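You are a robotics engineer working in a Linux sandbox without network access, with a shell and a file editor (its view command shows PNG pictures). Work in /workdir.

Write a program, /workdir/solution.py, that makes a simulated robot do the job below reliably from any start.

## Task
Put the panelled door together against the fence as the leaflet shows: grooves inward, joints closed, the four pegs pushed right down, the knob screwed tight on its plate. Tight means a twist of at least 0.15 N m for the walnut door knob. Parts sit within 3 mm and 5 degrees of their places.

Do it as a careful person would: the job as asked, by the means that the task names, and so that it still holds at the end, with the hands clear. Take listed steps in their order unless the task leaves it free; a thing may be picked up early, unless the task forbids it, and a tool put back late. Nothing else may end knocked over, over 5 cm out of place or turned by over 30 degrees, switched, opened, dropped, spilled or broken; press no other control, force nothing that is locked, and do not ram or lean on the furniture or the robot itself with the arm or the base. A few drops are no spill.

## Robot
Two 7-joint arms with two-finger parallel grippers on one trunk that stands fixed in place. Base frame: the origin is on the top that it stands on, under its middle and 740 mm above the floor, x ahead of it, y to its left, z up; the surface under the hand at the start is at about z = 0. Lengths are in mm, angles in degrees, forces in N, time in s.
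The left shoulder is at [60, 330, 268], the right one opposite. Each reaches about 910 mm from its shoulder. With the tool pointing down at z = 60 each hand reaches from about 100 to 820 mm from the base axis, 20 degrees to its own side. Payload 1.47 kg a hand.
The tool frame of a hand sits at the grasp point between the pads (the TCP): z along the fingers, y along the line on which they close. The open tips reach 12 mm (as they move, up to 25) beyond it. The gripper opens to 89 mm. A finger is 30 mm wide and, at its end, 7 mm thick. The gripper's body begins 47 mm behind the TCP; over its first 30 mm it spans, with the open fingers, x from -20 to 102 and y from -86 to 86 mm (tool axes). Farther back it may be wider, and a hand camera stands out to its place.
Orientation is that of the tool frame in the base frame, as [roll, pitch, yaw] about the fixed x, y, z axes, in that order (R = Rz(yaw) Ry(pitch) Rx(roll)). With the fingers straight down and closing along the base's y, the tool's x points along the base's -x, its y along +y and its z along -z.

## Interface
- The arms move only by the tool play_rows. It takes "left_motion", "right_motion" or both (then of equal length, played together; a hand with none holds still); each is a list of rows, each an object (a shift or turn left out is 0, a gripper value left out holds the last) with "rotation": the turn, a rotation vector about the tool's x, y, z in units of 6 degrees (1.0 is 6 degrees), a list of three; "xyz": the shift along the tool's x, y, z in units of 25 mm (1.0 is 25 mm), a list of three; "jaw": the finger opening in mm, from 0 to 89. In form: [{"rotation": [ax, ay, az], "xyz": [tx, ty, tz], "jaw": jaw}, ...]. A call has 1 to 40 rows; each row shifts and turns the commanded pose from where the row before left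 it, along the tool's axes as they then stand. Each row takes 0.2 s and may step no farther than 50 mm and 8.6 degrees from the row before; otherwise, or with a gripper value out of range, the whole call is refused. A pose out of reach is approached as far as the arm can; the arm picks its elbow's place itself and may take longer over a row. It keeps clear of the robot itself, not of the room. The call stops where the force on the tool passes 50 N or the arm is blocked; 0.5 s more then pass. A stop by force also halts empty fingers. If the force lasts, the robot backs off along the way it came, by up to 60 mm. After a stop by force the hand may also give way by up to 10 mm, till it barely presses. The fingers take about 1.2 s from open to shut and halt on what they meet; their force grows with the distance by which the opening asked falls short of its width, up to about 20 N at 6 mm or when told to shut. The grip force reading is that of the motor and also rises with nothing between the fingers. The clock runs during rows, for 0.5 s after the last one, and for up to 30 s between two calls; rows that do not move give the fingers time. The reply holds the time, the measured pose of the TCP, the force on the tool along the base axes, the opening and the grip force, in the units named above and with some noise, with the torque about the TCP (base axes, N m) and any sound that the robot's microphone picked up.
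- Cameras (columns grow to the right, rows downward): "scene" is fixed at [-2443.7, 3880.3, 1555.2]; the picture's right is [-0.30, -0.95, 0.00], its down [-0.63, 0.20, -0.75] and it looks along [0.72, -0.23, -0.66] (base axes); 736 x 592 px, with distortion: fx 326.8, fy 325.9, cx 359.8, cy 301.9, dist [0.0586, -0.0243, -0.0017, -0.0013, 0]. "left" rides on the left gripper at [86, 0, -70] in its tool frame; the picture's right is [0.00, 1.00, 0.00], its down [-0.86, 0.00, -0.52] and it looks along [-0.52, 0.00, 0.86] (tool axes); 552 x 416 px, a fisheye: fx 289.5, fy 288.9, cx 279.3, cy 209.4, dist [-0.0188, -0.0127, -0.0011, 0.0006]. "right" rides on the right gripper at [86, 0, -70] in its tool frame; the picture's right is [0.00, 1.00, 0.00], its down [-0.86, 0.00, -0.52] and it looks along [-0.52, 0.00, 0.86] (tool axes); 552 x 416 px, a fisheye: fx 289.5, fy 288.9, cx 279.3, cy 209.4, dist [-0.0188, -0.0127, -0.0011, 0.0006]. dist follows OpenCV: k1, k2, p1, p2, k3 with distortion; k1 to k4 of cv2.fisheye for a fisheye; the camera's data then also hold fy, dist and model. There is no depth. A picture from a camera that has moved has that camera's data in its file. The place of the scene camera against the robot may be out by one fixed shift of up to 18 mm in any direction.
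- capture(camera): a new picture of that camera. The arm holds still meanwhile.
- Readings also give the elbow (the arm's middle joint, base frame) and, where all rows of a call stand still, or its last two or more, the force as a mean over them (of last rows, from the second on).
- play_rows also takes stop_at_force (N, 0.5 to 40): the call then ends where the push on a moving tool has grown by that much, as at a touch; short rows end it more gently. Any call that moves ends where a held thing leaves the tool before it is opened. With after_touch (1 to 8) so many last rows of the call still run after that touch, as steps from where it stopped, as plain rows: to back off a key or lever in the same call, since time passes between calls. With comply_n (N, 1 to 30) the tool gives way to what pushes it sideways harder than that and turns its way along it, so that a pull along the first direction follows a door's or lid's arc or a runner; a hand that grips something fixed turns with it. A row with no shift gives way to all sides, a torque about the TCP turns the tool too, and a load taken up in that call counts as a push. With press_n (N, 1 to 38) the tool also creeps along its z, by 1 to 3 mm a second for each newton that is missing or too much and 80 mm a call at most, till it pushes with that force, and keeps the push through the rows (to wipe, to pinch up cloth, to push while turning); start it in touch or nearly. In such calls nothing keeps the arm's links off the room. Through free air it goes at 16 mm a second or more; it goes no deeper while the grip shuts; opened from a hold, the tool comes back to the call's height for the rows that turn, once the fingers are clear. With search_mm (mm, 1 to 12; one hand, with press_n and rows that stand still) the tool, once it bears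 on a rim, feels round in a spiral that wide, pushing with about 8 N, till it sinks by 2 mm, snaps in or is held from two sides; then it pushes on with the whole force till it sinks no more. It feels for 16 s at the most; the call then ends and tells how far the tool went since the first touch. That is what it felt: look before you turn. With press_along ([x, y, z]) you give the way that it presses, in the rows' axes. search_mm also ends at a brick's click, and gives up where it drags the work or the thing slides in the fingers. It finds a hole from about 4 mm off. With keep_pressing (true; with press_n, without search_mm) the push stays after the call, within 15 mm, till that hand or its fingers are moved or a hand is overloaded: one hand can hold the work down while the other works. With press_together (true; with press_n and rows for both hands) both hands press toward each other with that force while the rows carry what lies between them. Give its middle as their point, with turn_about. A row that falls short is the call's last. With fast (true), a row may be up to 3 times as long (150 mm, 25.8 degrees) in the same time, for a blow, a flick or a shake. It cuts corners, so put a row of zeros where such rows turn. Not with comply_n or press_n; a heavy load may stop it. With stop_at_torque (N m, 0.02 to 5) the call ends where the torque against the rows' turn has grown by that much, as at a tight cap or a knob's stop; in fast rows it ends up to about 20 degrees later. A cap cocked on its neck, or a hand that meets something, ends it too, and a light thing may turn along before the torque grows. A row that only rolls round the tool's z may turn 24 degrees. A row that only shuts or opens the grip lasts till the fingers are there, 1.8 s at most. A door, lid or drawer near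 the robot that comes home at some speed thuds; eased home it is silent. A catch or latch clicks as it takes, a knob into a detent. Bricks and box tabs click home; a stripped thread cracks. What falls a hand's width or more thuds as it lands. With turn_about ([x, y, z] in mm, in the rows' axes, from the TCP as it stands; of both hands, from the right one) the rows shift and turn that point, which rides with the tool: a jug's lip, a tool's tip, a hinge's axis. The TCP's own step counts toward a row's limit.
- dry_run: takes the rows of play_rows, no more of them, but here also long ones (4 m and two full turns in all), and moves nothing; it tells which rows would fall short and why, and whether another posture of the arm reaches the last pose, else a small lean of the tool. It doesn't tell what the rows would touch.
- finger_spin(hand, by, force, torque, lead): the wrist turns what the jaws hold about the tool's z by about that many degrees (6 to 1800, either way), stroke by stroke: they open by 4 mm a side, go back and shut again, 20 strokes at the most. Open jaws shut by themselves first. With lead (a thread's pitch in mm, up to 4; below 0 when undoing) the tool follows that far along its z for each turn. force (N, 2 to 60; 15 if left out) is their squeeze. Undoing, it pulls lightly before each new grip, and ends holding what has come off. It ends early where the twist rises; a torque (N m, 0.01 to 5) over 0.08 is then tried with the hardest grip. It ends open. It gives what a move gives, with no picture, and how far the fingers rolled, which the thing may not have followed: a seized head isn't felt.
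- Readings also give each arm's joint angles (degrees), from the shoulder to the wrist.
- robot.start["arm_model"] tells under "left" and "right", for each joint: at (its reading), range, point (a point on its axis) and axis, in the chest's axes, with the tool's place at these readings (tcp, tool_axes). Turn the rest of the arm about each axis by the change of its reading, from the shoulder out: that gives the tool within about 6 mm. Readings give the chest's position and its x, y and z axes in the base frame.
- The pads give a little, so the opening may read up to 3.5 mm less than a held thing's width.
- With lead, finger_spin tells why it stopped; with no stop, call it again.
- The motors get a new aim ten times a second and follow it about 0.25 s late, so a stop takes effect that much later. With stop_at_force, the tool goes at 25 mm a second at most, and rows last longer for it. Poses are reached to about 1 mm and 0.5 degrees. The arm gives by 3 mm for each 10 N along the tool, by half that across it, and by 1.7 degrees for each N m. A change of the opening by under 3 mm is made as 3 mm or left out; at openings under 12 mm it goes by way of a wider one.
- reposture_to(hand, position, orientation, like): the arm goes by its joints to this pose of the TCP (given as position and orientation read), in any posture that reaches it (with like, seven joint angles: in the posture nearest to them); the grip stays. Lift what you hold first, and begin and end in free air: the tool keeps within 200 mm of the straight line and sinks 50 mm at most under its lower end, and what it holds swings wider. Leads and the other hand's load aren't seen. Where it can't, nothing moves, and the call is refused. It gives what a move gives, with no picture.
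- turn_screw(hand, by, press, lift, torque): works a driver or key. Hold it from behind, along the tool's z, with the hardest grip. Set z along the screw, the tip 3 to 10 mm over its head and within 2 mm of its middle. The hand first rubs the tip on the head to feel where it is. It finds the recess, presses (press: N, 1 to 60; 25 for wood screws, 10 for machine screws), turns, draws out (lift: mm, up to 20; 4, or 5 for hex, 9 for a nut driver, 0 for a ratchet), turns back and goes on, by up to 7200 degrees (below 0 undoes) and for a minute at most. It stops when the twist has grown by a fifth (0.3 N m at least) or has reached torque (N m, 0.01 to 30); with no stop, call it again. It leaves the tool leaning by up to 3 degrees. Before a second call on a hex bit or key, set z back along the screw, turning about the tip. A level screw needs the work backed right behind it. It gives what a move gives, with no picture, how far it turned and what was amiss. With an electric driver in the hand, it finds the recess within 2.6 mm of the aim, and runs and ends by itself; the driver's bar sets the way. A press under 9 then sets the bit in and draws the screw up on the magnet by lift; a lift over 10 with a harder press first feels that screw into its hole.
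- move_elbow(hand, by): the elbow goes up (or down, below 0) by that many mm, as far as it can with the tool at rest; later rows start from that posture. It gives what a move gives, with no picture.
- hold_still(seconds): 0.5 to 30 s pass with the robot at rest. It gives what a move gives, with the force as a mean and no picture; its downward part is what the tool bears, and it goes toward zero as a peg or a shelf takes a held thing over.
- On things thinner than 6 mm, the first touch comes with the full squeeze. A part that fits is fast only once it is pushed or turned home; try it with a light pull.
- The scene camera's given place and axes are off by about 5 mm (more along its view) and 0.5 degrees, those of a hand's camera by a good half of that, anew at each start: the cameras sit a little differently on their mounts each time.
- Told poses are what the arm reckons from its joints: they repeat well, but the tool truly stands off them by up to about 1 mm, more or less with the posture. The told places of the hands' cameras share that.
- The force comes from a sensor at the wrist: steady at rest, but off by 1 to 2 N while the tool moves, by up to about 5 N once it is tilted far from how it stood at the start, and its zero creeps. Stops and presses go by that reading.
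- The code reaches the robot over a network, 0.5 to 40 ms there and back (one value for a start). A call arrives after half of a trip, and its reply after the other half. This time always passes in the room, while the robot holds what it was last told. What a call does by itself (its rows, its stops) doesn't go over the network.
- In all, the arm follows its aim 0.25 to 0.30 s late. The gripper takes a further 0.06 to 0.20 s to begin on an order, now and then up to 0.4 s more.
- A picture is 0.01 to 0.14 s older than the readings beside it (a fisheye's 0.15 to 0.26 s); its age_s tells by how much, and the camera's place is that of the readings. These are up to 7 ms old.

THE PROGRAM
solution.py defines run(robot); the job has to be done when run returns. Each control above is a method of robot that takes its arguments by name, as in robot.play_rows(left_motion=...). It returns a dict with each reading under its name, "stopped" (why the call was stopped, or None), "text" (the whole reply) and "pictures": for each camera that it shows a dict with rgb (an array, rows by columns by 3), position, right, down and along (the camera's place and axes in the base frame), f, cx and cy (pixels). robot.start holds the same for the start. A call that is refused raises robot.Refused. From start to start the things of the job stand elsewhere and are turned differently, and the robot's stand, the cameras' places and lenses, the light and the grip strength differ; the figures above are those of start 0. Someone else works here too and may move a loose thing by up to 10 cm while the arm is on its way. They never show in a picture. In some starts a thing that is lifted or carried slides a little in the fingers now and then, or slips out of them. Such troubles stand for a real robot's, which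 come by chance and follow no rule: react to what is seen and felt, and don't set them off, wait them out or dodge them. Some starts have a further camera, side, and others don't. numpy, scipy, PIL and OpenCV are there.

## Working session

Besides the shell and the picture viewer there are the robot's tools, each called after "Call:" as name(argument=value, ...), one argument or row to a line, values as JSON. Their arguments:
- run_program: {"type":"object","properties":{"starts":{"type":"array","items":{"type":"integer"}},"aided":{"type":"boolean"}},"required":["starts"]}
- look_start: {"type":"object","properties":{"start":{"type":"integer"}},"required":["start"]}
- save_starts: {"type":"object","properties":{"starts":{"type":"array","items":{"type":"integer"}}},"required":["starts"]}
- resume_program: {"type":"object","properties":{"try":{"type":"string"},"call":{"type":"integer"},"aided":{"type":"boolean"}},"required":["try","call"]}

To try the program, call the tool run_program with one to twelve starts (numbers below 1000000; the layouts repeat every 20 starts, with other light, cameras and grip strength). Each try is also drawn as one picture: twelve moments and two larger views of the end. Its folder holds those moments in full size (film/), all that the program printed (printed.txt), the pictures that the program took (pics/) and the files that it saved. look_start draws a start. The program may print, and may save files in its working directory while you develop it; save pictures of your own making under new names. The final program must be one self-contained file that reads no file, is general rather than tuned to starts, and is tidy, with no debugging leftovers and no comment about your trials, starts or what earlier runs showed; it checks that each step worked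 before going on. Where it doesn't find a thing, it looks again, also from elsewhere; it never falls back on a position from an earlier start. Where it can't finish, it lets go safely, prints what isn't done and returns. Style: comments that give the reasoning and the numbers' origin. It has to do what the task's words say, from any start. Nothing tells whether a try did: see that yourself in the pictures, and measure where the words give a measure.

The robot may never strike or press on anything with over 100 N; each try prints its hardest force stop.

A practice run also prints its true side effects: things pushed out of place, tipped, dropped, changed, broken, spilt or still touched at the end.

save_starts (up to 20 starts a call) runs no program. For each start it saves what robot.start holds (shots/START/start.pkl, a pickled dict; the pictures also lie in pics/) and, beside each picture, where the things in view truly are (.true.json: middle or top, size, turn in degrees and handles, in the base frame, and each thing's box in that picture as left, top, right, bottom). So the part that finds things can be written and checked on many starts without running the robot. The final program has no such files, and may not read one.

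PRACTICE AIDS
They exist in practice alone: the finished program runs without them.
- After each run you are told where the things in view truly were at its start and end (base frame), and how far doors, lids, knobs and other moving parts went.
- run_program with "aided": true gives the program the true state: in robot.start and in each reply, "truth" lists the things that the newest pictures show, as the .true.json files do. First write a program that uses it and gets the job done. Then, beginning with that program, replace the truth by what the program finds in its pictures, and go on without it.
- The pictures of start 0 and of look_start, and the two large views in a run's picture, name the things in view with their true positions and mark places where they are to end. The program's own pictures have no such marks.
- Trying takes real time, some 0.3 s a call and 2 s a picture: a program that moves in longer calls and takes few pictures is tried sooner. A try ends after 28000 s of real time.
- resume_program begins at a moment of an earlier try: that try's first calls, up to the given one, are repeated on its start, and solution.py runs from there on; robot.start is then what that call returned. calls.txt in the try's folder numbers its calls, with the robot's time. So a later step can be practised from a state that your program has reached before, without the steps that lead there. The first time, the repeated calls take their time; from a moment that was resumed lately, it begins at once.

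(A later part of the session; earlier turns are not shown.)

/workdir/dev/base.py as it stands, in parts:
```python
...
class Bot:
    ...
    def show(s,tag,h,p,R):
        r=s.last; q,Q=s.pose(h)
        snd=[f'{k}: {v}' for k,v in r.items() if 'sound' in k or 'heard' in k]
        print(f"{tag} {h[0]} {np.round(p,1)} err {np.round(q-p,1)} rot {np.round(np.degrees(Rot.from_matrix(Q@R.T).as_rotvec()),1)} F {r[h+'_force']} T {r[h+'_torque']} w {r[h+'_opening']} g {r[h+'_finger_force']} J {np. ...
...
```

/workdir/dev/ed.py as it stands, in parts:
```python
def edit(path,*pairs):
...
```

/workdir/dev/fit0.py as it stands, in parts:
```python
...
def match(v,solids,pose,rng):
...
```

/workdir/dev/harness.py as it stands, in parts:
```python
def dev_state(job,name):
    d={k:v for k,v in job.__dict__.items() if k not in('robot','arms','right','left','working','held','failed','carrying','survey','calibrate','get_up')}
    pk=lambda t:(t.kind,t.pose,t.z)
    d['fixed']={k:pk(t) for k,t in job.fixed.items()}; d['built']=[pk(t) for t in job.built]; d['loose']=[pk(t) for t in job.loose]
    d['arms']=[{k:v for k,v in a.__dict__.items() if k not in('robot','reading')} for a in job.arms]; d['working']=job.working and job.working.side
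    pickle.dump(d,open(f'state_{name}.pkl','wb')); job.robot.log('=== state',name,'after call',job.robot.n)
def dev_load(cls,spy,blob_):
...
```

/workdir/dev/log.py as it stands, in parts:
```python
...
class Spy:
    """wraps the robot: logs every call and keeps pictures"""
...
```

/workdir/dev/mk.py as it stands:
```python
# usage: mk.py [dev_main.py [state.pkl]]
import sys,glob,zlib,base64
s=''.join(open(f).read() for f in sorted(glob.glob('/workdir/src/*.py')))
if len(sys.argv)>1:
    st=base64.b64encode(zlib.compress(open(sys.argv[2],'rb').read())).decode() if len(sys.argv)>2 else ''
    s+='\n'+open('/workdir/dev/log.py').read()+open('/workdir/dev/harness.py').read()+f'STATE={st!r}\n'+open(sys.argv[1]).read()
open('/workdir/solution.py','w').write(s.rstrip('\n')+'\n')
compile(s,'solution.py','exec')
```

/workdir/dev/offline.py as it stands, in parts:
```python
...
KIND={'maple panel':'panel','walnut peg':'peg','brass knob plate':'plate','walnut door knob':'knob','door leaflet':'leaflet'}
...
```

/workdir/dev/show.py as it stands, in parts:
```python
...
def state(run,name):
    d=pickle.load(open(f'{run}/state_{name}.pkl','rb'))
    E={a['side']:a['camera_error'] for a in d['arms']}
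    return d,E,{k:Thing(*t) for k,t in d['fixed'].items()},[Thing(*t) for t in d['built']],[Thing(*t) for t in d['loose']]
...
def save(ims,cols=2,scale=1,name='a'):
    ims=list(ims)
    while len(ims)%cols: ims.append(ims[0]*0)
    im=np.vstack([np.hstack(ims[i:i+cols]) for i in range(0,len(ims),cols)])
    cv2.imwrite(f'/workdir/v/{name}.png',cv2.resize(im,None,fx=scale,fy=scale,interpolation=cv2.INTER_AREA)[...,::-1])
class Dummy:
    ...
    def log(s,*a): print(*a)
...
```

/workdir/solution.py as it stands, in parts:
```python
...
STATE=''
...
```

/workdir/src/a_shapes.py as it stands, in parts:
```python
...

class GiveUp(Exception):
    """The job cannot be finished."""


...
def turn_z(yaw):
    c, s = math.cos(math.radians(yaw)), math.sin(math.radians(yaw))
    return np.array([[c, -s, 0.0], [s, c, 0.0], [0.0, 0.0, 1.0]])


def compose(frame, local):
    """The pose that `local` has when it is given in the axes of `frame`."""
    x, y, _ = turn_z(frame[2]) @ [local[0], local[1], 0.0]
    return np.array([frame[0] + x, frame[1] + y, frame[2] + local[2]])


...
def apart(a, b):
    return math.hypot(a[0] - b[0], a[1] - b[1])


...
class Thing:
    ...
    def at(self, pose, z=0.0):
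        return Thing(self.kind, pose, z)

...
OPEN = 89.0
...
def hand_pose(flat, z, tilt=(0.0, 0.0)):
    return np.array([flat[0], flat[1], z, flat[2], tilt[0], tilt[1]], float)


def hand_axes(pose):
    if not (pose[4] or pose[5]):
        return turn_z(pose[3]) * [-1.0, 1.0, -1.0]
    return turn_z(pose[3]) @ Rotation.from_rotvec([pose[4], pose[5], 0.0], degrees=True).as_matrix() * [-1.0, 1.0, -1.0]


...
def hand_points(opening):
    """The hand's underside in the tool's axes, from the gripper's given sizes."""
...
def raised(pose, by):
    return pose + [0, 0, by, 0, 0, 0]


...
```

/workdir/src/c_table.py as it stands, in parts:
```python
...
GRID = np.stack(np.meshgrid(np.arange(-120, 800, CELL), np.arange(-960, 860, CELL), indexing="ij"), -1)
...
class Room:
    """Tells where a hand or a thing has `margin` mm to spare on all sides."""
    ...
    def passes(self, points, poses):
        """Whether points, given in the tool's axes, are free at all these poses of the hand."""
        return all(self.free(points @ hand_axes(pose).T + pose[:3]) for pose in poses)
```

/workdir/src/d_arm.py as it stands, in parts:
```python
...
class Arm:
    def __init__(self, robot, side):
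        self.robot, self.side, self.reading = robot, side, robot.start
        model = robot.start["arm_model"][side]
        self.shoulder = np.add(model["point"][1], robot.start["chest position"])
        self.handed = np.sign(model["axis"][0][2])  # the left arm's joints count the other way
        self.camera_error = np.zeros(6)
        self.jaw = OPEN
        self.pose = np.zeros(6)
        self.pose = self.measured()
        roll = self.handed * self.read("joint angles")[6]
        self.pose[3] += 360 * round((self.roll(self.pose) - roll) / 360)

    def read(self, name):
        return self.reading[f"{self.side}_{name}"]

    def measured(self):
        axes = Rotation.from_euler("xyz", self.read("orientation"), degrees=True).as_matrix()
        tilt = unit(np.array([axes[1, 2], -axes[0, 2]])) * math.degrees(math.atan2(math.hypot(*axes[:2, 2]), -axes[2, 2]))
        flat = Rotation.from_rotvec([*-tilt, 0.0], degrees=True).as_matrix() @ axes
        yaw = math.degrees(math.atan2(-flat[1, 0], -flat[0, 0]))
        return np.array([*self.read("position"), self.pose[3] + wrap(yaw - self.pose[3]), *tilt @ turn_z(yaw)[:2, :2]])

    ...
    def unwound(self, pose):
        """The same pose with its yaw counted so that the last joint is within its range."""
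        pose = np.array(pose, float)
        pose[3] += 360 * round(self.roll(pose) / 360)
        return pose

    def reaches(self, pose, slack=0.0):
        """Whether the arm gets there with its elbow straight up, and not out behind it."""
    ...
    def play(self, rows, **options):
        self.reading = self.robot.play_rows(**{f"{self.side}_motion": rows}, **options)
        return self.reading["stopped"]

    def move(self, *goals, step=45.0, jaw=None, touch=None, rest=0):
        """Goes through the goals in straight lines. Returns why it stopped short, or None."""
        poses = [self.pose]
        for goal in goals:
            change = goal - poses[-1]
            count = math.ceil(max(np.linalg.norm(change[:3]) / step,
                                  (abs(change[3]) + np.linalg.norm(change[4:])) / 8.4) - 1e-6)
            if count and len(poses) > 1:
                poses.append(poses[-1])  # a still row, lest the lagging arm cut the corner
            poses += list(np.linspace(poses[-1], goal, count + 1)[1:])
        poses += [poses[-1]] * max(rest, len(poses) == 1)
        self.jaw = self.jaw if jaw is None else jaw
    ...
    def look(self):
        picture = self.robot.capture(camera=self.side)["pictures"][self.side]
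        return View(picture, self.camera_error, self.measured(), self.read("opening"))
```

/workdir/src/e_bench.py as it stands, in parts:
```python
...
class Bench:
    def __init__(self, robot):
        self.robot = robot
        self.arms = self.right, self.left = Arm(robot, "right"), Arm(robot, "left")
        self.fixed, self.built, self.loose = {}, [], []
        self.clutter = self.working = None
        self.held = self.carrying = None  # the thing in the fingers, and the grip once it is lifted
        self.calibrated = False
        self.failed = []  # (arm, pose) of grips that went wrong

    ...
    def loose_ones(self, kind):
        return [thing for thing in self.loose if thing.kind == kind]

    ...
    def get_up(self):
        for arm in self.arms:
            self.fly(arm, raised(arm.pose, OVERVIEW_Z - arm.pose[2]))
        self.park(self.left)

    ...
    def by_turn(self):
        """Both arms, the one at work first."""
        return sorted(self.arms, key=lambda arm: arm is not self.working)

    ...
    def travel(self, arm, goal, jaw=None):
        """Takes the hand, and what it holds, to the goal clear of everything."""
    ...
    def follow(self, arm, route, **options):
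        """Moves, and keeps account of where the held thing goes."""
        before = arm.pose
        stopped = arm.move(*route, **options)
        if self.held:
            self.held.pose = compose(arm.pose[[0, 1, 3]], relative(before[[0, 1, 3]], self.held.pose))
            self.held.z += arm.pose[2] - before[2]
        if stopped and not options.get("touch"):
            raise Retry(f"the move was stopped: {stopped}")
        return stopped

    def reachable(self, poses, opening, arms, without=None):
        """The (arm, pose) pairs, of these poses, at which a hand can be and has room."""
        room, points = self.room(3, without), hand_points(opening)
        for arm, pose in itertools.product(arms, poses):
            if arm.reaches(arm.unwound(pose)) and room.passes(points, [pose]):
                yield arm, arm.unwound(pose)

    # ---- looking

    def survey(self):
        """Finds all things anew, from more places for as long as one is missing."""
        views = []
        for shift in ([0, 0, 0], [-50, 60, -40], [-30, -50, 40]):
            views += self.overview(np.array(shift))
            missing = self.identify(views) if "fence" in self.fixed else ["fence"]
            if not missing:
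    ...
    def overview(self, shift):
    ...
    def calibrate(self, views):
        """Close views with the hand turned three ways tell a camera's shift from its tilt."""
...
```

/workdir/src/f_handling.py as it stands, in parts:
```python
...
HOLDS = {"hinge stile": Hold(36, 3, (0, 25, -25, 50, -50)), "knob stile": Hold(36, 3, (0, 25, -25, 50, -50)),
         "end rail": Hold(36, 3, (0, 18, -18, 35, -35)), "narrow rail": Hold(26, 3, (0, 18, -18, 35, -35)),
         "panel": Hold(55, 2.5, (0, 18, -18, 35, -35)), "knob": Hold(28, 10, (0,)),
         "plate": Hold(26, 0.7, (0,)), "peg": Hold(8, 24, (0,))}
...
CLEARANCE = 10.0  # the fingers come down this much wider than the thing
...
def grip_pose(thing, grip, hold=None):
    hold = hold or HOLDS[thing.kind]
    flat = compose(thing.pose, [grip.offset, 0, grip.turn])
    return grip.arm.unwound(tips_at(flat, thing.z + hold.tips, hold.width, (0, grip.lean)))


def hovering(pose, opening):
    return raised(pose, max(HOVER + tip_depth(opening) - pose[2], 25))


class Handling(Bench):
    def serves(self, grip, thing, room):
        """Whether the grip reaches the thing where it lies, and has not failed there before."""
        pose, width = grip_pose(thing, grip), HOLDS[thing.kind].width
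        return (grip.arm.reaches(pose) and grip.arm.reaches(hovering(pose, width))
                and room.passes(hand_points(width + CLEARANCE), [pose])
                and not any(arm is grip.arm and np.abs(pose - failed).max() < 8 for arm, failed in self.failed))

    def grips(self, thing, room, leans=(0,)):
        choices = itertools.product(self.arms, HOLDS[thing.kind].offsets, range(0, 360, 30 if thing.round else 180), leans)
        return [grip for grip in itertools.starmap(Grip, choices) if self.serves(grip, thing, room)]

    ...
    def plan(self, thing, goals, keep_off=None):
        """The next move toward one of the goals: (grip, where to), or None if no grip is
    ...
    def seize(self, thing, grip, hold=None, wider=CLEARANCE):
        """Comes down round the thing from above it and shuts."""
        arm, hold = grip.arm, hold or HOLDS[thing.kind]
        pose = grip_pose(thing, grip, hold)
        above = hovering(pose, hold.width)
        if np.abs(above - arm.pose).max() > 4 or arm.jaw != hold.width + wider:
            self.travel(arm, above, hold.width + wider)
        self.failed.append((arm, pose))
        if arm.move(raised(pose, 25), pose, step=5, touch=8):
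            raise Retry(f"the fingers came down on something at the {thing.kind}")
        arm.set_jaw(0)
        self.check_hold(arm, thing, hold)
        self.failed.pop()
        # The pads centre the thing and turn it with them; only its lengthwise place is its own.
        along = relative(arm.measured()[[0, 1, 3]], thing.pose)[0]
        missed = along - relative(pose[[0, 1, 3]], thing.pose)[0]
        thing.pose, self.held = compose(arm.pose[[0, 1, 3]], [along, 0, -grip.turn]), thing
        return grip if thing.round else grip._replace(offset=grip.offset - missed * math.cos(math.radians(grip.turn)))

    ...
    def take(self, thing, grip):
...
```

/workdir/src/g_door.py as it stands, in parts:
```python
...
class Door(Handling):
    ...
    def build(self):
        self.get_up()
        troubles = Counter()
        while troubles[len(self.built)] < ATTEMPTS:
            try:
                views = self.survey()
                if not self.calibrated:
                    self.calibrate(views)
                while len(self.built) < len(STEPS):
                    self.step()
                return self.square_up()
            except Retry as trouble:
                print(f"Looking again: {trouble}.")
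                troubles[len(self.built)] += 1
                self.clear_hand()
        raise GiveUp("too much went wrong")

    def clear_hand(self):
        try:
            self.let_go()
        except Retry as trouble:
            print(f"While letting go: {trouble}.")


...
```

```bash
cd /workdir; python3 - <<'E'
exec(open('dev/ed.py').read())
edit('a_shapes.py','''class GiveUp(''','''class Slip(Retry):
    """The held thing has left the fingers."""


class GiveUp(''')
edit('d_arm.py','''        poses = [self.pose]
''','''        poses, self.goal = [self.pose], goals[-1]
''','''        self.pose = self.measured()
        roll =''','''        self.pose = self.goal = self.measured()
        roll =''')
edit('e_bench.py','''  # (arm, pose) of grips that went wrong''','''  # (arm, pose) where something went wrong''',
'''        if stopped and not options.get("touch"):
''','''        if stopped and "left the tool" in stopped:
            raise Slip(f"the {self.held.kind} has slipped out" if self.held else stopped)
        if stopped and not options.get("touch"):
''',
('''    def reachable(self''','''    # ---- looking'''),
'''    def promising(self, arm, pose):
        """Whether the arm reaches the pose, and has not run into trouble there before."""
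        return arm.reaches(pose) and not any(
            arm is hand and np.abs(pose - failed)[[0, 1, 3]].max() < 8 for hand, failed in self.failed)

    def reachable(self, poses, opening, arms, without=None):
        """The (arm, pose) pairs, of these poses, at which a hand can be and has room."""
        room, points = self.room(3, without), hand_points(opening)
        for arm, pose in itertools.product(arms, poses):
            if self.promising(arm, arm.unwound(pose)) and room.passes(points, [pose]):
                yield arm, arm.unwound(pose)

''')
edit('f_handling.py',
('''        """Whether the grip reaches the thing where''','''    def grips('''),
'''        pose, width = grip_pose(thing, grip), HOLDS[thing.kind].width
        return (self.promising(grip.arm, pose) and grip.arm.reaches(hovering(pose, width))
                and room.passes(hand_points(width + CLEARANCE), [pose]))

''','''        self.failed.append((arm, pose))
''','','''        self.failed.pop()
''','')
edit('g_door.py','''                troubles[len(self.built)] += 1
''','''                troubles[len(self.built)] += 1
                if not isinstance(trouble, Slip):
                    self.failed.append((self.working, self.working.goal))
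''')
E
cat > /tmp/a.py <<'E'
exec(open('/workdir/dev/show.py').read())
import re,os
for run in sorted(glob.glob('runs/01[589]*')):
    L=open(run+'/log.txt').read().split('\n')
    for i,l in enumerate(L):
        if l.startswith('RETRY') and 'left the tool' in l:
            n=int(L[i-1].split()[0][1:]); st=[f for f in os.listdir(run) if f.startswith('state_r') and n<=int(f[7:-4])<n+5][0]
            d,E,fixed,built,loose=state(run,st[6:-4]); h=max(loose,key=lambda t:t.z)
            P=[p for p in pickle.load(open(run+'/pics.pkl','rb')) if p['n']>n][:7]
            T=[t for p in P for t in p['truth'] or [] if KIND.get(t['name'],t['name'])==h.kind]
            t=min(T,key=lambda t:apart(t['centre'],h.pose)) if T else None
            pos=lambda l:re.search(r' p(\[.*?\])',l)[1]
            prev=[x for x in L[:i-1] if ' play ' in x][-1]
            print(run[5:],n,h.kind,h.pose.round(),round(h.z),'->',t and (t['centre'],t['yaw'],t['tilt']),'from',pos(prev),re.search(r' w(\S+)',L[i-1])[1])
E
python3 /tmp/a.py
```

```text
018_start23 108 panel [ 330. -284.  178.] 57 -> ([283.0, -393.0, 9.0], 3.0, 0) from [277.3, -444.8, 56.6] 14.4
018_start26 43 narrow rail [ 426. -299.   78.] 57 -> ([426.0, -299.0, 9.0], 78.0, 0) from [426.6, -298.8, 27.8] 0.0
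018_start37 383 peg [362.  25. 360.] 57 -> ([360.0, 137.0, 20.0], -168.0, 90) from [358.7, 188.4, 85.0] 0.0
018_start44 344 knob stile [367. -55.  -4.] 76 -> ([380.0, -29.0, 14.0], 2.0, 0) from [419.7, 69.0, 59.1] 0.0
018_start48 42 hinge stile [ 435. -110.   90.] 57 -> ([399.0, -98.0, 9.0], 110.0, 0) from [350.1, -79.2, 59.2] 16.8
018_start48 172 panel [ 332. -434.   29.] 57 -> ([223.0, -401.0, 9.0], 31.0, 0) from [297.0, -629.9, 56.7] 7.7
018_start48 382 peg [457. 287.   0.] 61 -> ([458.0, 288.0, 23.0], -107.0, 0) from [457.3, 286.3, 51.9] 0.0
019_start39 288 knob stile [324.  45. -38.] 32 -> ([343.0, 116.0, 14.0], -12.0, 0) from [353.2, 163.4, 59.7] 0.0
```

```bash
cd /workdir; cat > dev/e7.py <<'E'
# drops things on purpose and takes pictures of where they land
KIND={'maple panel':'panel','walnut peg':'peg','brass knob plate':'plate','walnut door knob':'knob'}
def run(robot):
    import traceback
    spy=Spy(robot); rng=np.random.default_rng(int(abs(robot.start['right_position'][0]*10+robot.start['right_position'][1]*7)) if 'right_position' in robot.start else 1)
    job=dev_load(Door,spy,STATE) if STATE else Door(spy)
    if not STATE: job.get_up(); job.calibrate(job.survey())
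    used=[]
    def drop(thing,over):
        goals=[thing.at([*over[:2],y],z=20.) for y in rng.permutation(np.arange(0,360,30))[:6]]
        way=job.plan(thing,goals)
        if not way or way[1] not in goals: return False
        grip=job.take(thing,way[0]); arm=grip.arm
        a=rng.uniform(0,360); d=np.array([*turn_z(a)[:2,0],0,0,0,0]); p=raised(grip_pose(way[1],grip),12)
        job.travel(arm,p-d*40); ax=hand_axes(arm.pose)
        rows=[{'xyz':(d[:3]*40@ax/25).tolist()} for _ in range(3)]; rows[0]['jaw']=min(arm.read('opening')+14,89)
        arm.play(rows); arm.pose=arm.measured(); arm.jaw=rows[0]['jaw']; job.held=job.carrying=None
        job.loose.remove(thing); spy.tag=f'{len(used)}:{thing.kind}'; dev_state(job,f'd{len(used)}'); used.append(thing); spy.log('DROP',spy.tag,over)
        n=len(spy.pics); job.overview(np.zeros(3))
        T={tuple(t['centre']):t for p in spy.pics[n:] for t in p['truth'] if KIND.get(t['name'],t['name'])==thing.kind}
        T=[t for t in T.values() if not any(k.kind==thing.kind and apart(k.pose,t['centre'])<6 for k in job.things)]
        if not T: print(spy.tag,'lost'); return True
        t=min(T,key=lambda t:apart(t['centre'],over)); print(spy.tag,over.round(),'->',t['centre'],t['yaw'],t['tilt'],t['foot_top_z'])
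        new=thing.at([*t['centre'][:2],t['yaw']],z=t['foot_top_z'][1]-thing.at(thing.pose).top); job.built.append(new)
        poses=[hand_pose(compose([*t['centre'][:2],y],[86,0,0]),130) for y in range(0,360,30)]
        for arm,pose in itertools.islice(job.reachable(poses,OPEN,job.by_turn()),1):
            job.travel(arm,pose,OPEN); spy.tag+=':close'; arm.look()
        spy.tag=''; return True
    def attempt(thing,where):
        for _ in range(6):
            try:
                if drop(thing,where()): return
            except Retry as e:
                print('retry',e); job.clear_hand(); return
    try:
        if not STATE:
            for kind in rng.permutation(['panel','narrow rail','end rail','hinge stile']):
                thing=job.loose_ones(kind)[0]; others=[t for t in job.loose if t is not thing and not t.round]
                others.sort(key=lambda t:apart(t.pose,thing.pose))
                under=others[0]; attempt(thing,lambda:under.pose+[*rng.uniform(-30,30,2),0])
                if thing not in job.loose: job.loose.remove(under); job.built.append(under)
        block=job.fixed['peg block'].pose
        for k,peg in enumerate(job.loose_ones('peg')):
            end=compose(job.fence,[rng.choice([-22,-158]),rng.choice([-113,113]),0])
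            attempt(peg,lambda:block+(end-block)*rng.uniform(.2+.2*k,.4+.2*k))
        for kind in('plate','knob'):
            thing=job.loose_ones(kind)[0]; end=compose(job.fence,[-165,0,0]); p=thing.pose.copy()
            attempt(thing,lambda:p+(end-p)*rng.uniform(.6 if STATE else .1,1))
    except Exception: print(traceback.format_exc()[-700:])
    spy.save()
E
python3 dev/mk.py dev/e7.py; grep "=== state 9" runs/019_start{55,25,36}/log.txt
```

```text
runs/019_start55/log.txt:=== state 9 after call 322
runs/019_start25/log.txt:=== state 9 after call 340
runs/019_start36/log.txt:=== state 9 after call 382
```

Call:
run_program(
  starts=[25,30,39,40],
  aided=true,
)

```text
start 25: the program ran to its end; ended at 384 s after 203 calls; force stops 0; side effects: none; picture: runs/020_start25/film.png
truly, at the start (base frame, mm): hinge stile middle [256.0, -88.0, 9.0], turned 21.0 degrees; knob stile middle [364.0, 115.0, 14.0], turned -180.0 degrees; end rail middle [303.0, 49.0, 9.0], turned -3.0 degrees; narrow rail middle [400.0, -246.0, 9.0], turned 6.0 degrees; end rail middle [302.0, 253.0, 9.0], turned -54.0 degrees; narrow rail middle [391.0, -368.0, 9.0], turned -105.0 degrees; maple panel middle [252.0, -243.0, 9.0], turned -115.0 degrees; maple panel middle [268.0, -429.0, 9.0], turned -13.0 degrees; maple panel middle [328.0, -622.0, 9.0], turned 29.0 degrees; walnut peg middle [458.0, 237.0, 23.0], turned -90.0 degrees; walnut peg middle [502.0, 237.0, 23.0], turned -90.0 degrees; walnut peg middle [458.0, 193.0, 23.0], turned -90.0 degrees; walnut peg middle [502.0, 193.0, 23.0], turned -90.0 degrees; brass knob plate middle [425.0, -560.0, 12.0], turned -90.0 degrees; walnut door knob middle [413.0, -477.0, 14.0], turned -71.0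 degrees; door leaflet middle [631.0, -76.0, 133.0], turned -90.0 degrees
truly, at the end (base frame, mm): hinge stile middle [279.0, -134.0, 9.0], turned 22.0 degrees; knob stile middle [364.0, 115.0, 14.0], turned -180.0 degrees; end rail middle [338.0, 101.0, 27.0], turned -90.0 degrees; narrow rail middle [401.0, -246.0, 9.0], turned 6.0 degrees; end rail middle [302.0, 253.0, 9.0], turned -54.0 degrees; narrow rail middle [362.0, -218.0, 22.0], turned -89.0 degrees; maple panel middle [252.0, -243.0, 9.0], turned -115.0 degrees; maple panel middle [268.0, -429.0, 9.0], turned -13.0 degrees; maple panel middle [340.0, -609.0, 9.0], turned -90.0 degrees; walnut peg middle [450.0, 56.0, 19.0], turned -121.0 degrees; walnut peg middle [452.0, -198.0, 4.0], turned -86.0 degrees; walnut peg middle [473.0, 75.0, 4.0], turned -100.0 degrees; walnut peg middle [460.0, -175.0, 4.0], turned -169.0 degrees; brass knob plate middle [425.0, -560.0, 12.0], turned -90.0 degrees; walnut door knob middle [413.0, -477.0, 14.0], turned -71.0 degrees; door leaflet middle [641.0, -76.0, 133.0], turned -92.0 degrees
retry no clear way for the hand
0:narrow rail [ 379. -237.    6.] -> [362.0, -218.0, 22.0] -89.0 14 [-1.0, 46.0]
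1:end rail [364.  89. 180.] -> [338.0, 101.0, 27.0] -90.0 0 [18.0, 36.0]
retry the hinge stile is not where it was
2:peg [477.  80.  -0.] -> [473.0, 75.0, 4.0] -100.0 90 [0.0, 8.0]
3:peg [474.  85.  -0.] -> [450.0, 56.0, 19.0] -121.0 0 [0.0, 38.0]
4:peg [ 471. -164.   -0.] -> [462.0, -174.0, 4.0] -169.0 90 [-1.0, 9.0]
retry no clear way for the hand
retry no clear way for the hand
retry no clear way for the hand

start 30: the program ran to its end; ended at 246 s after 125 calls; force stops 0; side effects: none; picture: runs/020_start30/film.png
truly, at the start (base frame, mm): hinge stile middle [426.0, 130.0, 9.0], turned -2.0 degrees; knob stile middle [375.0, 190.0, 14.0], turned -1.0 degrees; end rail middle [300.0, 35.0, 9.0], turned -19.0 degrees; narrow rail middle [416.0, -200.0, 9.0], turned 89.0 degrees; end rail middle [180.0, 217.0, 9.0], turned -76.0 degrees; narrow rail middle [368.0, -84.0, 9.0], turned -163.0 degrees; maple panel middle [305.0, -258.0, 9.0], turned -149.0 degrees; maple panel middle [321.0, -376.0, 9.0], turned -8.0 degrees; maple panel middle [198.0, -552.0, 9.0], turned -28.0 degrees; walnut peg middle [458.0, 287.0, 23.0], turned -90.0 degrees; walnut peg middle [502.0, 287.0, 23.0], turned -90.0 degrees; walnut peg middle [458.0, 243.0, 23.0], turned -90.0 degrees; walnut peg middle [502.0, 243.0, 23.0], turned -90.0 degrees; brass knob plate middle [425.0, -510.0, 12.0], turned -90.0 degrees; walnut door knob middle [439.0, -361.0, 14.0], turned -1.0 degrees; door leaflet middle [641.0, -153.0, 133.0], turned -88.0 degrees
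truly, at the end (base frame, mm): hinge stile middle [426.0, 130.0, 9.0], turned -2.0 degrees; knob stile middle [375.0, 191.0, 14.0], turned -1.0 degrees; end rail middle [338.0, -117.0, 24.0], turned -90.0 degrees; narrow rail middle [417.0, 120.0, 27.0], turned 94.0 degrees; end rail middle [180.0, 217.0, 9.0], turned -76.0 degrees; narrow rail middle [369.0, -82.0, 9.0], turned -164.0 degrees; maple panel middle [336.0, -454.0, 9.0], turned 171.0 degrees; maple panel middle [321.0, -376.0, 9.0], turned -8.0 degrees; maple panel middle [198.0, -552.0, 9.0], turned -28.0 degrees; walnut peg middle [458.0, 287.0, 23.0], turned -90.0 degrees; walnut peg middle [502.0, 287.0, 23.0], turned -90.0 degrees; walnut peg middle [458.0, 243.0, 23.0], turned -90.0 degrees; walnut peg middle [502.0, 243.0, 23.0], turned -90.0 degrees; brass knob plate middle [425.0, -510.0, 12.0], turned -90.0 degrees; walnut door knob middle [439.0, -361.0, 14.0], turned -1.0 degrees; door leaflet middle [641.0, -153.0, 133.0], turned -88.0 degrees
0:panel [ 317. -393.  172.] -> [283.0, -414.0, 16.0] 171.0 25 [-4.0, 36.0]
1:end rail [ 341. -107.   17.] -> [338.0, -117.0, 24.0] -90.0 16 [-7.0, 55.0]
2:narrow rail [403. 118. 358.] -> [417.0, 120.0, 27.0] 94.0 0 [18.0, 36.0]
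Traceback (most recent call last):
  File "solution.py", line 1732, in run
    thing=job.loose_ones(kind)[0]; others=[t for t in job.loose if t is not thing and not t.round]
          ~~~~~~~~~~~~~~~~~~~~^^^
IndexError: list index out of range

start 39: the program ran to its end; ended at 592 s after 321 calls; force stops 0; side effects: none; picture: runs/020_start39/film.png
truly, at the start (base frame, mm): hinge stile middle [368.0, 61.0, 9.0], turned 5.0 degrees; knob stile middle [353.0, 164.0, 14.0], turned 2.0 degrees; end rail middle [335.0, 241.0, 9.0], turned -15.0 degrees; narrow rail middle [400.0, -116.0, 9.0], turned 38.0 degrees; end rail middle [403.0, 387.0, 9.0], turned 77.0 degrees; narrow rail middle [546.0, -444.0, 9.0], turned 60.0 degrees; maple panel middle [202.0, -248.0, 9.0], turned -104.0 degrees; maple panel middle [318.0, -449.0, 9.0], turned 38.0 degrees; maple panel middle [368.0, -624.0, 9.0], turned -175.0 degrees; walnut peg middle [458.0, 287.0, 23.0], turned -90.0 degrees; walnut peg middle [502.0, 287.0, 23.0], turned -90.0 degrees; walnut peg middle [458.0, 243.0, 23.0], turned -90.0 degrees; walnut peg middle [502.0, 243.0, 23.0], turned -90.0 degrees; brass knob plate middle [425.0, -510.0, 12.0], turned -90.0 degrees; walnut door knob middle [437.0, -418.0, 14.0], turned 75.0 degrees; door leaflet middle [631.0, -149.0, 133.0], turned -94.0 degrees
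truly, at the end (base frame, mm): hinge stile middle [350.0, 190.0, 24.0], turned 8.0 degrees; knob stile middle [353.0, 164.0, 14.0], turned 2.0 degrees; end rail middle [335.0, 242.0, 9.0], turned -13.0 degrees; narrow rail middle [400.0, -116.0, 9.0], turned 38.0 degrees; end rail middle [326.0, 291.0, 21.0], turned 125.0 degrees; narrow rail middle [283.0, -414.0, 20.0], turned 86.0 degrees; maple panel middle [202.0, -248.0, 9.0], turned -104.0 degrees; maple panel middle [318.0, -449.0, 9.0], turned 38.0 degrees; maple panel middle [235.0, -261.0, 22.0], turned -128.0 degrees; walnut peg middle [409.0, 123.0, 4.0], turned -118.0 degrees; walnut peg middle [337.0, 15.0, 4.0], turned -149.0 degrees; walnut peg middle [392.0, 74.0, 4.0], turned -137.0 degrees; brass knob plate middle [403.0, -345.0, 2.0], turned -90.0 degrees; walnut door knob middle [393.0, -313.0, 13.0], turned 57.0 degrees; door leaflet middle [631.0, -149.0, 133.0], turned -94.0 degrees; enamel mug middle [665.0, -610.0, 40.0], turned -50.0 degrees
0:end rail [335. 255. 165.] -> [327.0, 290.0, 21.0] 125.0 14 [-4.0, 45.0]
1:narrow rail [ 327. -422.   38.] -> [283.0, -414.0, 20.0] 86.0 13 [-1.0, 41.0]
2:panel [ 231. -231.   76.] -> [235.0, -261.0, 22.0] -128.0 21 [-4.0, 47.0]
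3:hinge stile [382. 181.   2.] -> [350.0, 190.0, 24.0] 8.0 27 [1.0, 47.0]
4:peg [403. 126.  -0.] -> [409.0, 123.0, 4.0] -118.0 90 [-2.0, 10.0]
5:peg [383.  90.  -0.] -> [392.0, 74.0, 4.0] -137.0 90 [-2.0, 10.0]
6:peg [339.  13.   0.] -> [337.0, 15.0, 4.0] -149.0 90 [0.0, 8.0]
7:plate [ 380. -326.   -0.] -> [403.0, -345.0, 2.0] -90.0 0 [0.0, 5.0]
8:knob [ 403. -325.   -1.] -> [393.0, -313.0, 13.0] 57.0 69 [-9.0, 35.0]

start 40: the program ran to its end; ended at 585 s after 335 calls; force stops 0; side effects: none; picture: runs/020_start40/film.png
truly, at the start (base frame, mm): hinge stile middle [349.0, 282.0, 9.0], turned -10.0 degrees; knob stile middle [137.0, 156.0, 14.0], turned -160.0 degrees; end rail middle [183.0, 472.0, 9.0], turned -140.0 degrees; narrow rail middle [490.0, -368.0, 9.0], turned 108.0 degrees; end rail middle [575.0, 480.0, 9.0], turned 53.0 degrees; narrow rail middle [376.0, 63.0, 9.0], turned 4.0 degrees; maple panel middle [184.0, -112.0, 9.0], turned 27.0 degrees; maple panel middle [192.0, -272.0, 9.0], turned -144.0 degrees; maple panel middle [341.0, -458.0, 9.0], turned -18.0 degrees; walnut peg middle [408.0, 437.0, 23.0], turned -90.0 degrees; walnut peg middle [452.0, 437.0, 23.0], turned -90.0 degrees; walnut peg middle [408.0, 393.0, 23.0], turned -90.0 degrees; walnut peg middle [452.0, 393.0, 23.0], turned -90.0 degrees; brass knob plate middle [375.0, -360.0, 12.0], turned -90.0 degrees; walnut door knob middle [288.0, -202.0, 14.0], turned -89.0 degrees; door leaflet middle [583.0, 0.0, 133.0], turned -90.0 degrees
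truly, at the end (base frame, mm): hinge stile middle [351.0, 280.0, 9.0], turned 0.0 degrees; knob stile middle [137.0, 156.0, 14.0], turned -160.0 degrees; end rail middle [183.0, 472.0, 9.0], turned -140.0 degrees; narrow rail middle [490.0, -368.0, 9.0], turned 108.0 degrees; end rail middle [325.0, 291.0, 27.0], turned 25.0 degrees; narrow rail middle [157.0, 119.0, 13.0], turned 22.0 degrees; maple panel middle [184.0, -112.0, 9.0], turned 27.0 degrees; maple panel middle [192.0, -272.0, 9.0], turned -144.0 degrees; maple panel middle [490.0, -375.0, 27.0], turned 30.0 degrees; walnut peg middle [368.0, 254.0, 4.0], turned 86.0 degrees; walnut peg middle [292.0, -10.0, 4.0], turned -40.0 degrees; walnut peg middle [349.0, 219.0, 19.0], turned -117.0 degrees; walnut peg middle [499.0, 399.0, 19.0], turned -90.0 degrees; brass knob plate middle [322.0, -8.0, 2.0], turned -91.0 degrees; walnut door knob middle [269.0, -120.0, 14.0], turned -85.0 degrees; door leaflet middle [588.0, -7.0, 133.0], turned -91.0 degrees
retry no clear way for the hand
0:panel [ 470. -394.  108.] -> [490.0, -375.0, 27.0] 30.0 0 [18.0, 36.0]
1:end rail [321. 292.  -0.] -> [325.0, 291.0, 27.0] 25.0 0 [18.0, 36.0]
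2:narrow rail [147. 156. 200.] -> [157.0, 119.0, 13.0] 22.0 90 [0.0, 26.0]
3:peg [375. 230.  -0.] -> [349.0, 219.0, 19.0] -117.0 0 [0.0, 38.0]
4:peg [423. 260.   0.] -> [368.0, 254.0, 4.0] 86.0 90 [-1.0, 9.0]
retry no clear way for the hand
5:peg [298. -25.   0.] -> [292.0, -10.0, 4.0] -40.0 90 [0.0, 9.0]
6:plate [286.  -1.   0.] -> [322.0, -8.0, 2.0] -91.0 0 [0.0, 5.0]
7:knob [ 283. -106.   -1.] -> [269.0, -120.0, 14.0] -85.0 0 [0.0, 27.0]
```

```bash
cd /workdir; cat > /tmp/a.py <<'E'
exec(open('/workdir/dev/show.py').read())
ims=[]
for run in ('020_start25','020_start40'):
    last=None
    for p in pickle.load(open(f'runs/{run}/pics.pkl','rb')):
        for t in p['truth'] or []:
            if 'leaflet' in t['name'] and t['centre']!=last: print(run,p['n'],p['tag'],t['centre'],t['yaw']); last=t['centre']
for run in sorted(glob.glob('runs/020*')):
    for p in pickle.load(open(f'{run}/pics.pkl','rb')):
        if p['tag'].endswith('close'):
            im=p['rgb'][:230,110:440].copy(); cv2.putText(im,run[-2:]+' '+p['tag'][:-6],(4,222),0,.5,(255,255,0)); ims.append(im)
save(ims,5)
E
python3 /tmp/a.py; grep -n "DROP" -B3 runs/020_start25/log.txt | grep -v state | sed -e 's/ o\[[^]]*\]//' -e 's/ T\[.*//' | cut -c1-130 | tail -9
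```

```text
020_start25 7  [631.0, -76.0, 133.0] -90.0
020_start25 121 2:peg [641.0, -76.0, 133.0] -92.0
020_start40 6  [583.0, 0.0, 133.0] -90.0
020_start40 198 4:peg [588.0, -7.0, 133.0] -91.0
153:DROP 3:peg [474.44  85.31  -0.04]
--
181-#173 play l  t332.5 p[468.8, -204.0, 80.0] F[0.2, -0.4, 0.0]
182-#174 play l  t333.8 p[473.9, -83.8, 80.9] F[1.1, -0.9, 0.6]
184:DROP 4:peg [ 471.05 -163.71   -0.02]
--
212-#202 play l  t382.8 p[432.1, -200.3, 80.7] F[0.4, 0.0, 0.2]
213-#203 play l  t383.9 p[547.5, -164.9, 80.4] F[0.6, -0.2, 0.1]
215:DROP 5:peg [ 470.45 -188.04   -0.02]
```

View /workdir/v/a.png

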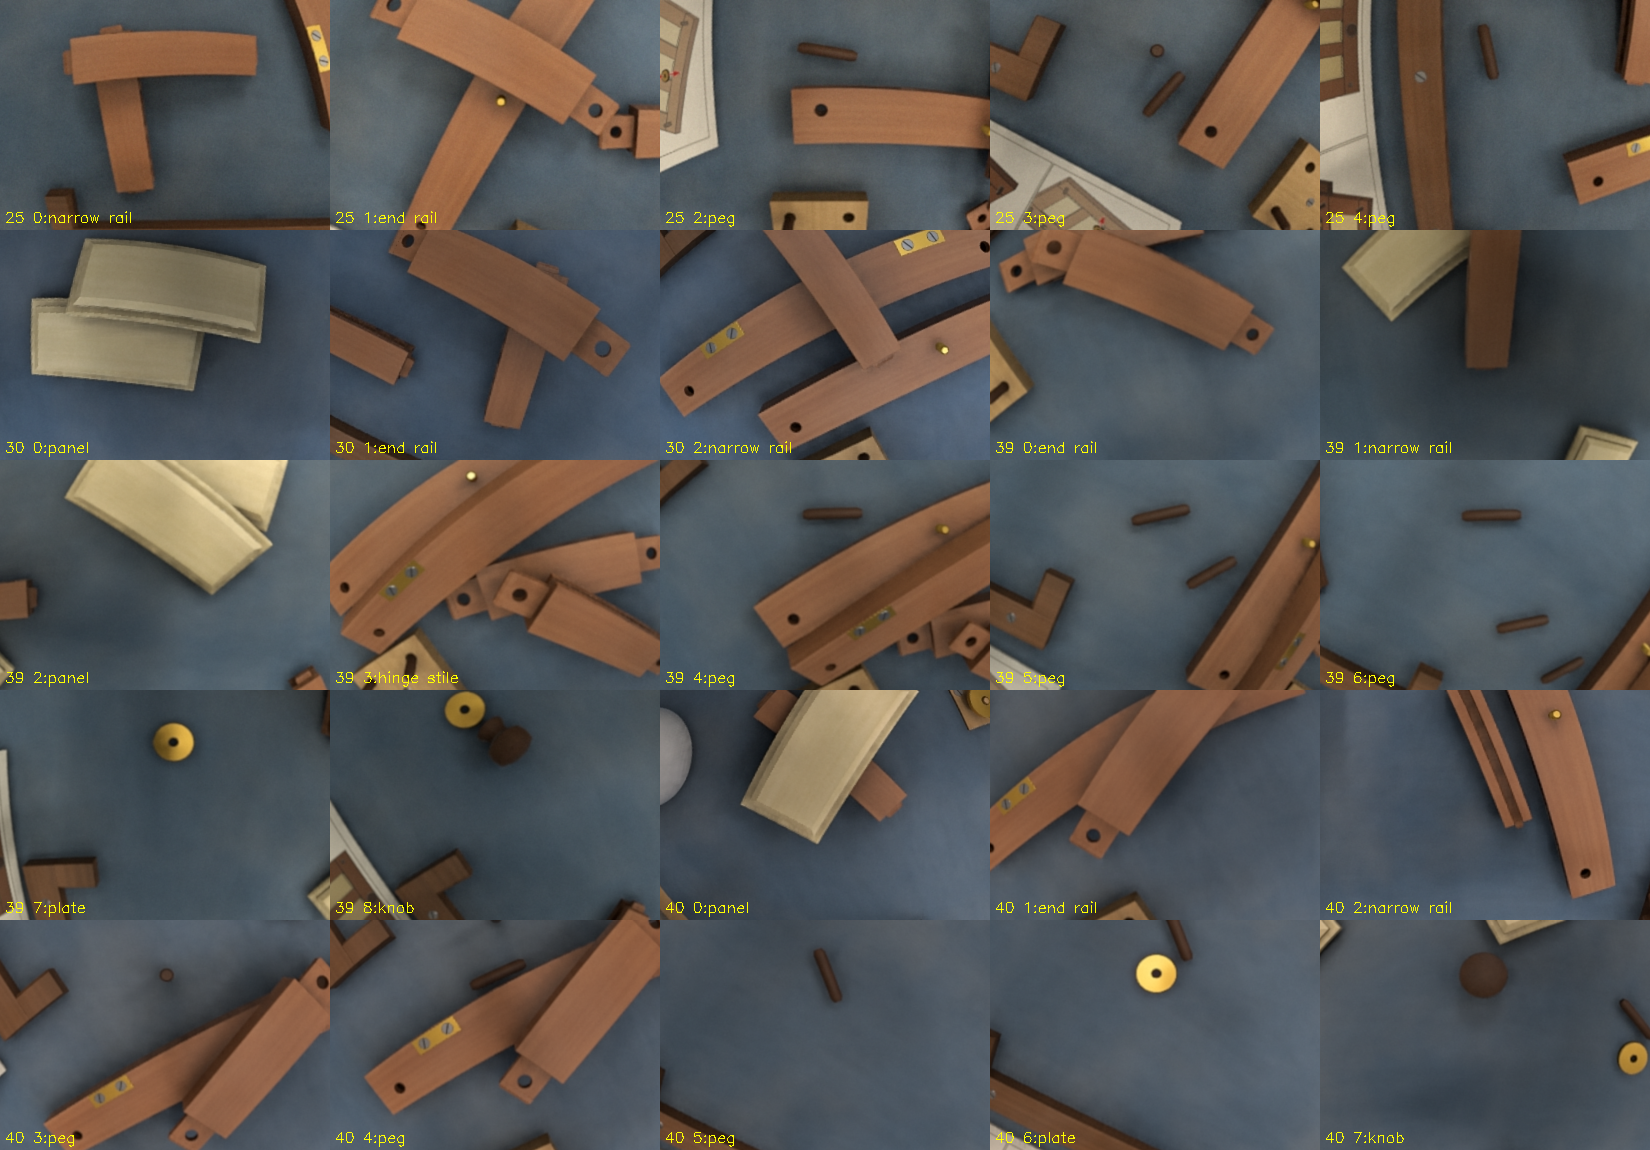

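```bash
cd /workdir; cat > /tmp/a.py <<'E'
exec(open('/workdir/dev/show.py').read())
import re
for run,st,a,b in (('020_start25','d2',95,121),('020_start40','d4',175,198)):
    d,E,fixed,built,loose=state('runs/'+run,st); room=Room(np.zeros(GRID.shape[:2],np.float32),[fixed['leaflet']],0); print(run,fixed['leaflet'].pose)
    for l in open(f'runs/{run}/log.txt'):
        m=re.match(r'#(\d+) play (\w).* p(\[.*?\]) o(\[.*?\]) F(\[.*?\]).* w(\S+)',l)
        if m and a<=int(m[1])<=b:
            arm=Arm.__new__(Arm); arm.side='x'; arm.pose=np.zeros(6); arm.reading={'x_position':eval(m[3]),'x_orientation':eval(m[4])}; p=arm.measured()
            if not room.passes(hand_points(float(m[6])),[p]): print(' in the leaflet by the model:',m[1],p,m[5])
        if l.startswith('DROP') and l.split()[1][0]==st[1]: print(' drop rows were call',last)
        if m: last=m[1]
E
python3 /tmp/a.py
```

```text
020_start25 [634. -76.   0.]
 in the leaflet by the model: 117 [557.5  83.   81.3  89.9  -0.    0.1] [-0.7, 0.1, 1.7]
 drop rows were call 117
020_start40 [586.  -2.   0.]
 in the leaflet by the model: 194 [ 490.4  215.7   79.8 -179.8   -0.2   -0.5] [-0.2, 2.1, 1.0]
 drop rows were call 194
```

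```bash
cd /workdir; cat dev/kin.py | head -50; python3 - <<'E'
import pickle,numpy as np
np.set_printoptions(precision=2,suppress=True,linewidth=200)
s=pickle.load(open('shots/0/start.pkl','rb')); m=s['arm_model']['right']
for k in m: print(k,np.array(m[k]).tolist())
print(s['arm_model']['left']['range'])
E
```

```text
class Kin:
    def __init__(s,start,h):
        m=start['arm_model'][h]; c=np.array(start['chest position']); A=np.array(start['chest axes']).T
        s.at=np.array(m['at']); s.rng=np.array(m['range'])
        s.pt=np.array(m['point'])@A.T+c; s.ax=np.array(m['axis'])@A.T; s.ax/=np.linalg.norm(s.ax,axis=1)[:,None]
        s.tcp=A@np.array(m['tcp'])+c; s.R=A@np.array(m['tool_axes']).T
    def fk(s,q):
        R=np.eye(3); t=np.zeros(3); P=[];A=[]
        for i in range(7):
            P.append(R@s.pt[i]+t); A.append(R@s.ax[i])
            Q=Rot.from_rotvec(s.ax[i]*np.radians(q[i]-s.at[i])).as_matrix()
            t=t+R@(s.pt[i]-Q@s.pt[i]); R=R@Q
        return R@s.tcp+t,R@s.R,np.array(P),np.array(A)
    def ik(s,p,R,q0,fix=2):
        q=np.array(q0,float); free=[i for i in range(7) if i!=fix]
        for it in range(100):
            t,Q,P,A=s.fk(q)
            e=np.r_[(p-t)/300,Rot.from_matrix(R@Q.T).as_rotvec()]
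            if np.abs(e).max()<1e-4: break
            J=np.vstack([np.cross(A,t-P).T/300,A.T])[:,free]
            d=J.T@np.linalg.solve(J@J.T+1e-3*np.eye(6),e)
            q[free]+=np.degrees(d*min(1,0.3/np.abs(d).max()))
        q=(q+180)%360-180
        return q,np.abs(e).max()<2e-3
    def planar(s,p,R):
        az=np.degrees(np.arctan2(p[1]-s.pt[0][1],p[0]-s.pt[0][0]))*np.sign(s.ax[0][2])
        q=np.array([az,0,0,110,0,70,0.]); Q=s.fk(q)[1]
        q[6]=np.degrees(Rot.from_matrix(R@Q.T).as_rotvec()@s.fk(q)[3][6])
        return s.ik(np.array(p,float),R,q)
at [14.88, 1.62, 12.66, 110.35, -0.4, 68.09, -152.32]
range [[-175.0, 175.0], [-116.0, 118.0], [-175.0, 175.0], [-3.0, 181.0], [-175.0, 175.0], [-95.0, 178.0], [-175.0, 175.0]]
point [[60.0, -330.0, 0.0], [60.0, -330.0, 0.0], [68.0, -327.9, 292.9], [114.5, -303.6, 291.5], [421.8, -143.1, 235.4], [421.8, -143.1, 235.4], [489.0, -107.8, 138.4]]
axis [[0.0, 0.0, 1.0], [-0.2568, 0.9665, 0.0], [0.0273, 0.0072, 0.9996], [-0.4622, 0.8867, 0.0062], [0.8215, 0.4309, -0.3735], [-0.4646, 0.8855, -0.0003], [-0.0002, -0.0004, -1.0]]
slides [False, False, False, False, False, False, False]
tcp [489.0, -107.8, -11.4]
tool_axes [[-1.0, -0.0001, 0.0002], [-0.0001, 1.0, -0.0004], [-0.0002, -0.0004, -1.0]]
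[[-175.0, 175.0], [-116.0, 118.0], [-175.0, 175.0], [-3.0, 181.0], [-175.0, 175.0], [-95.0, 178.0], [-175.0, 175.0]]
```

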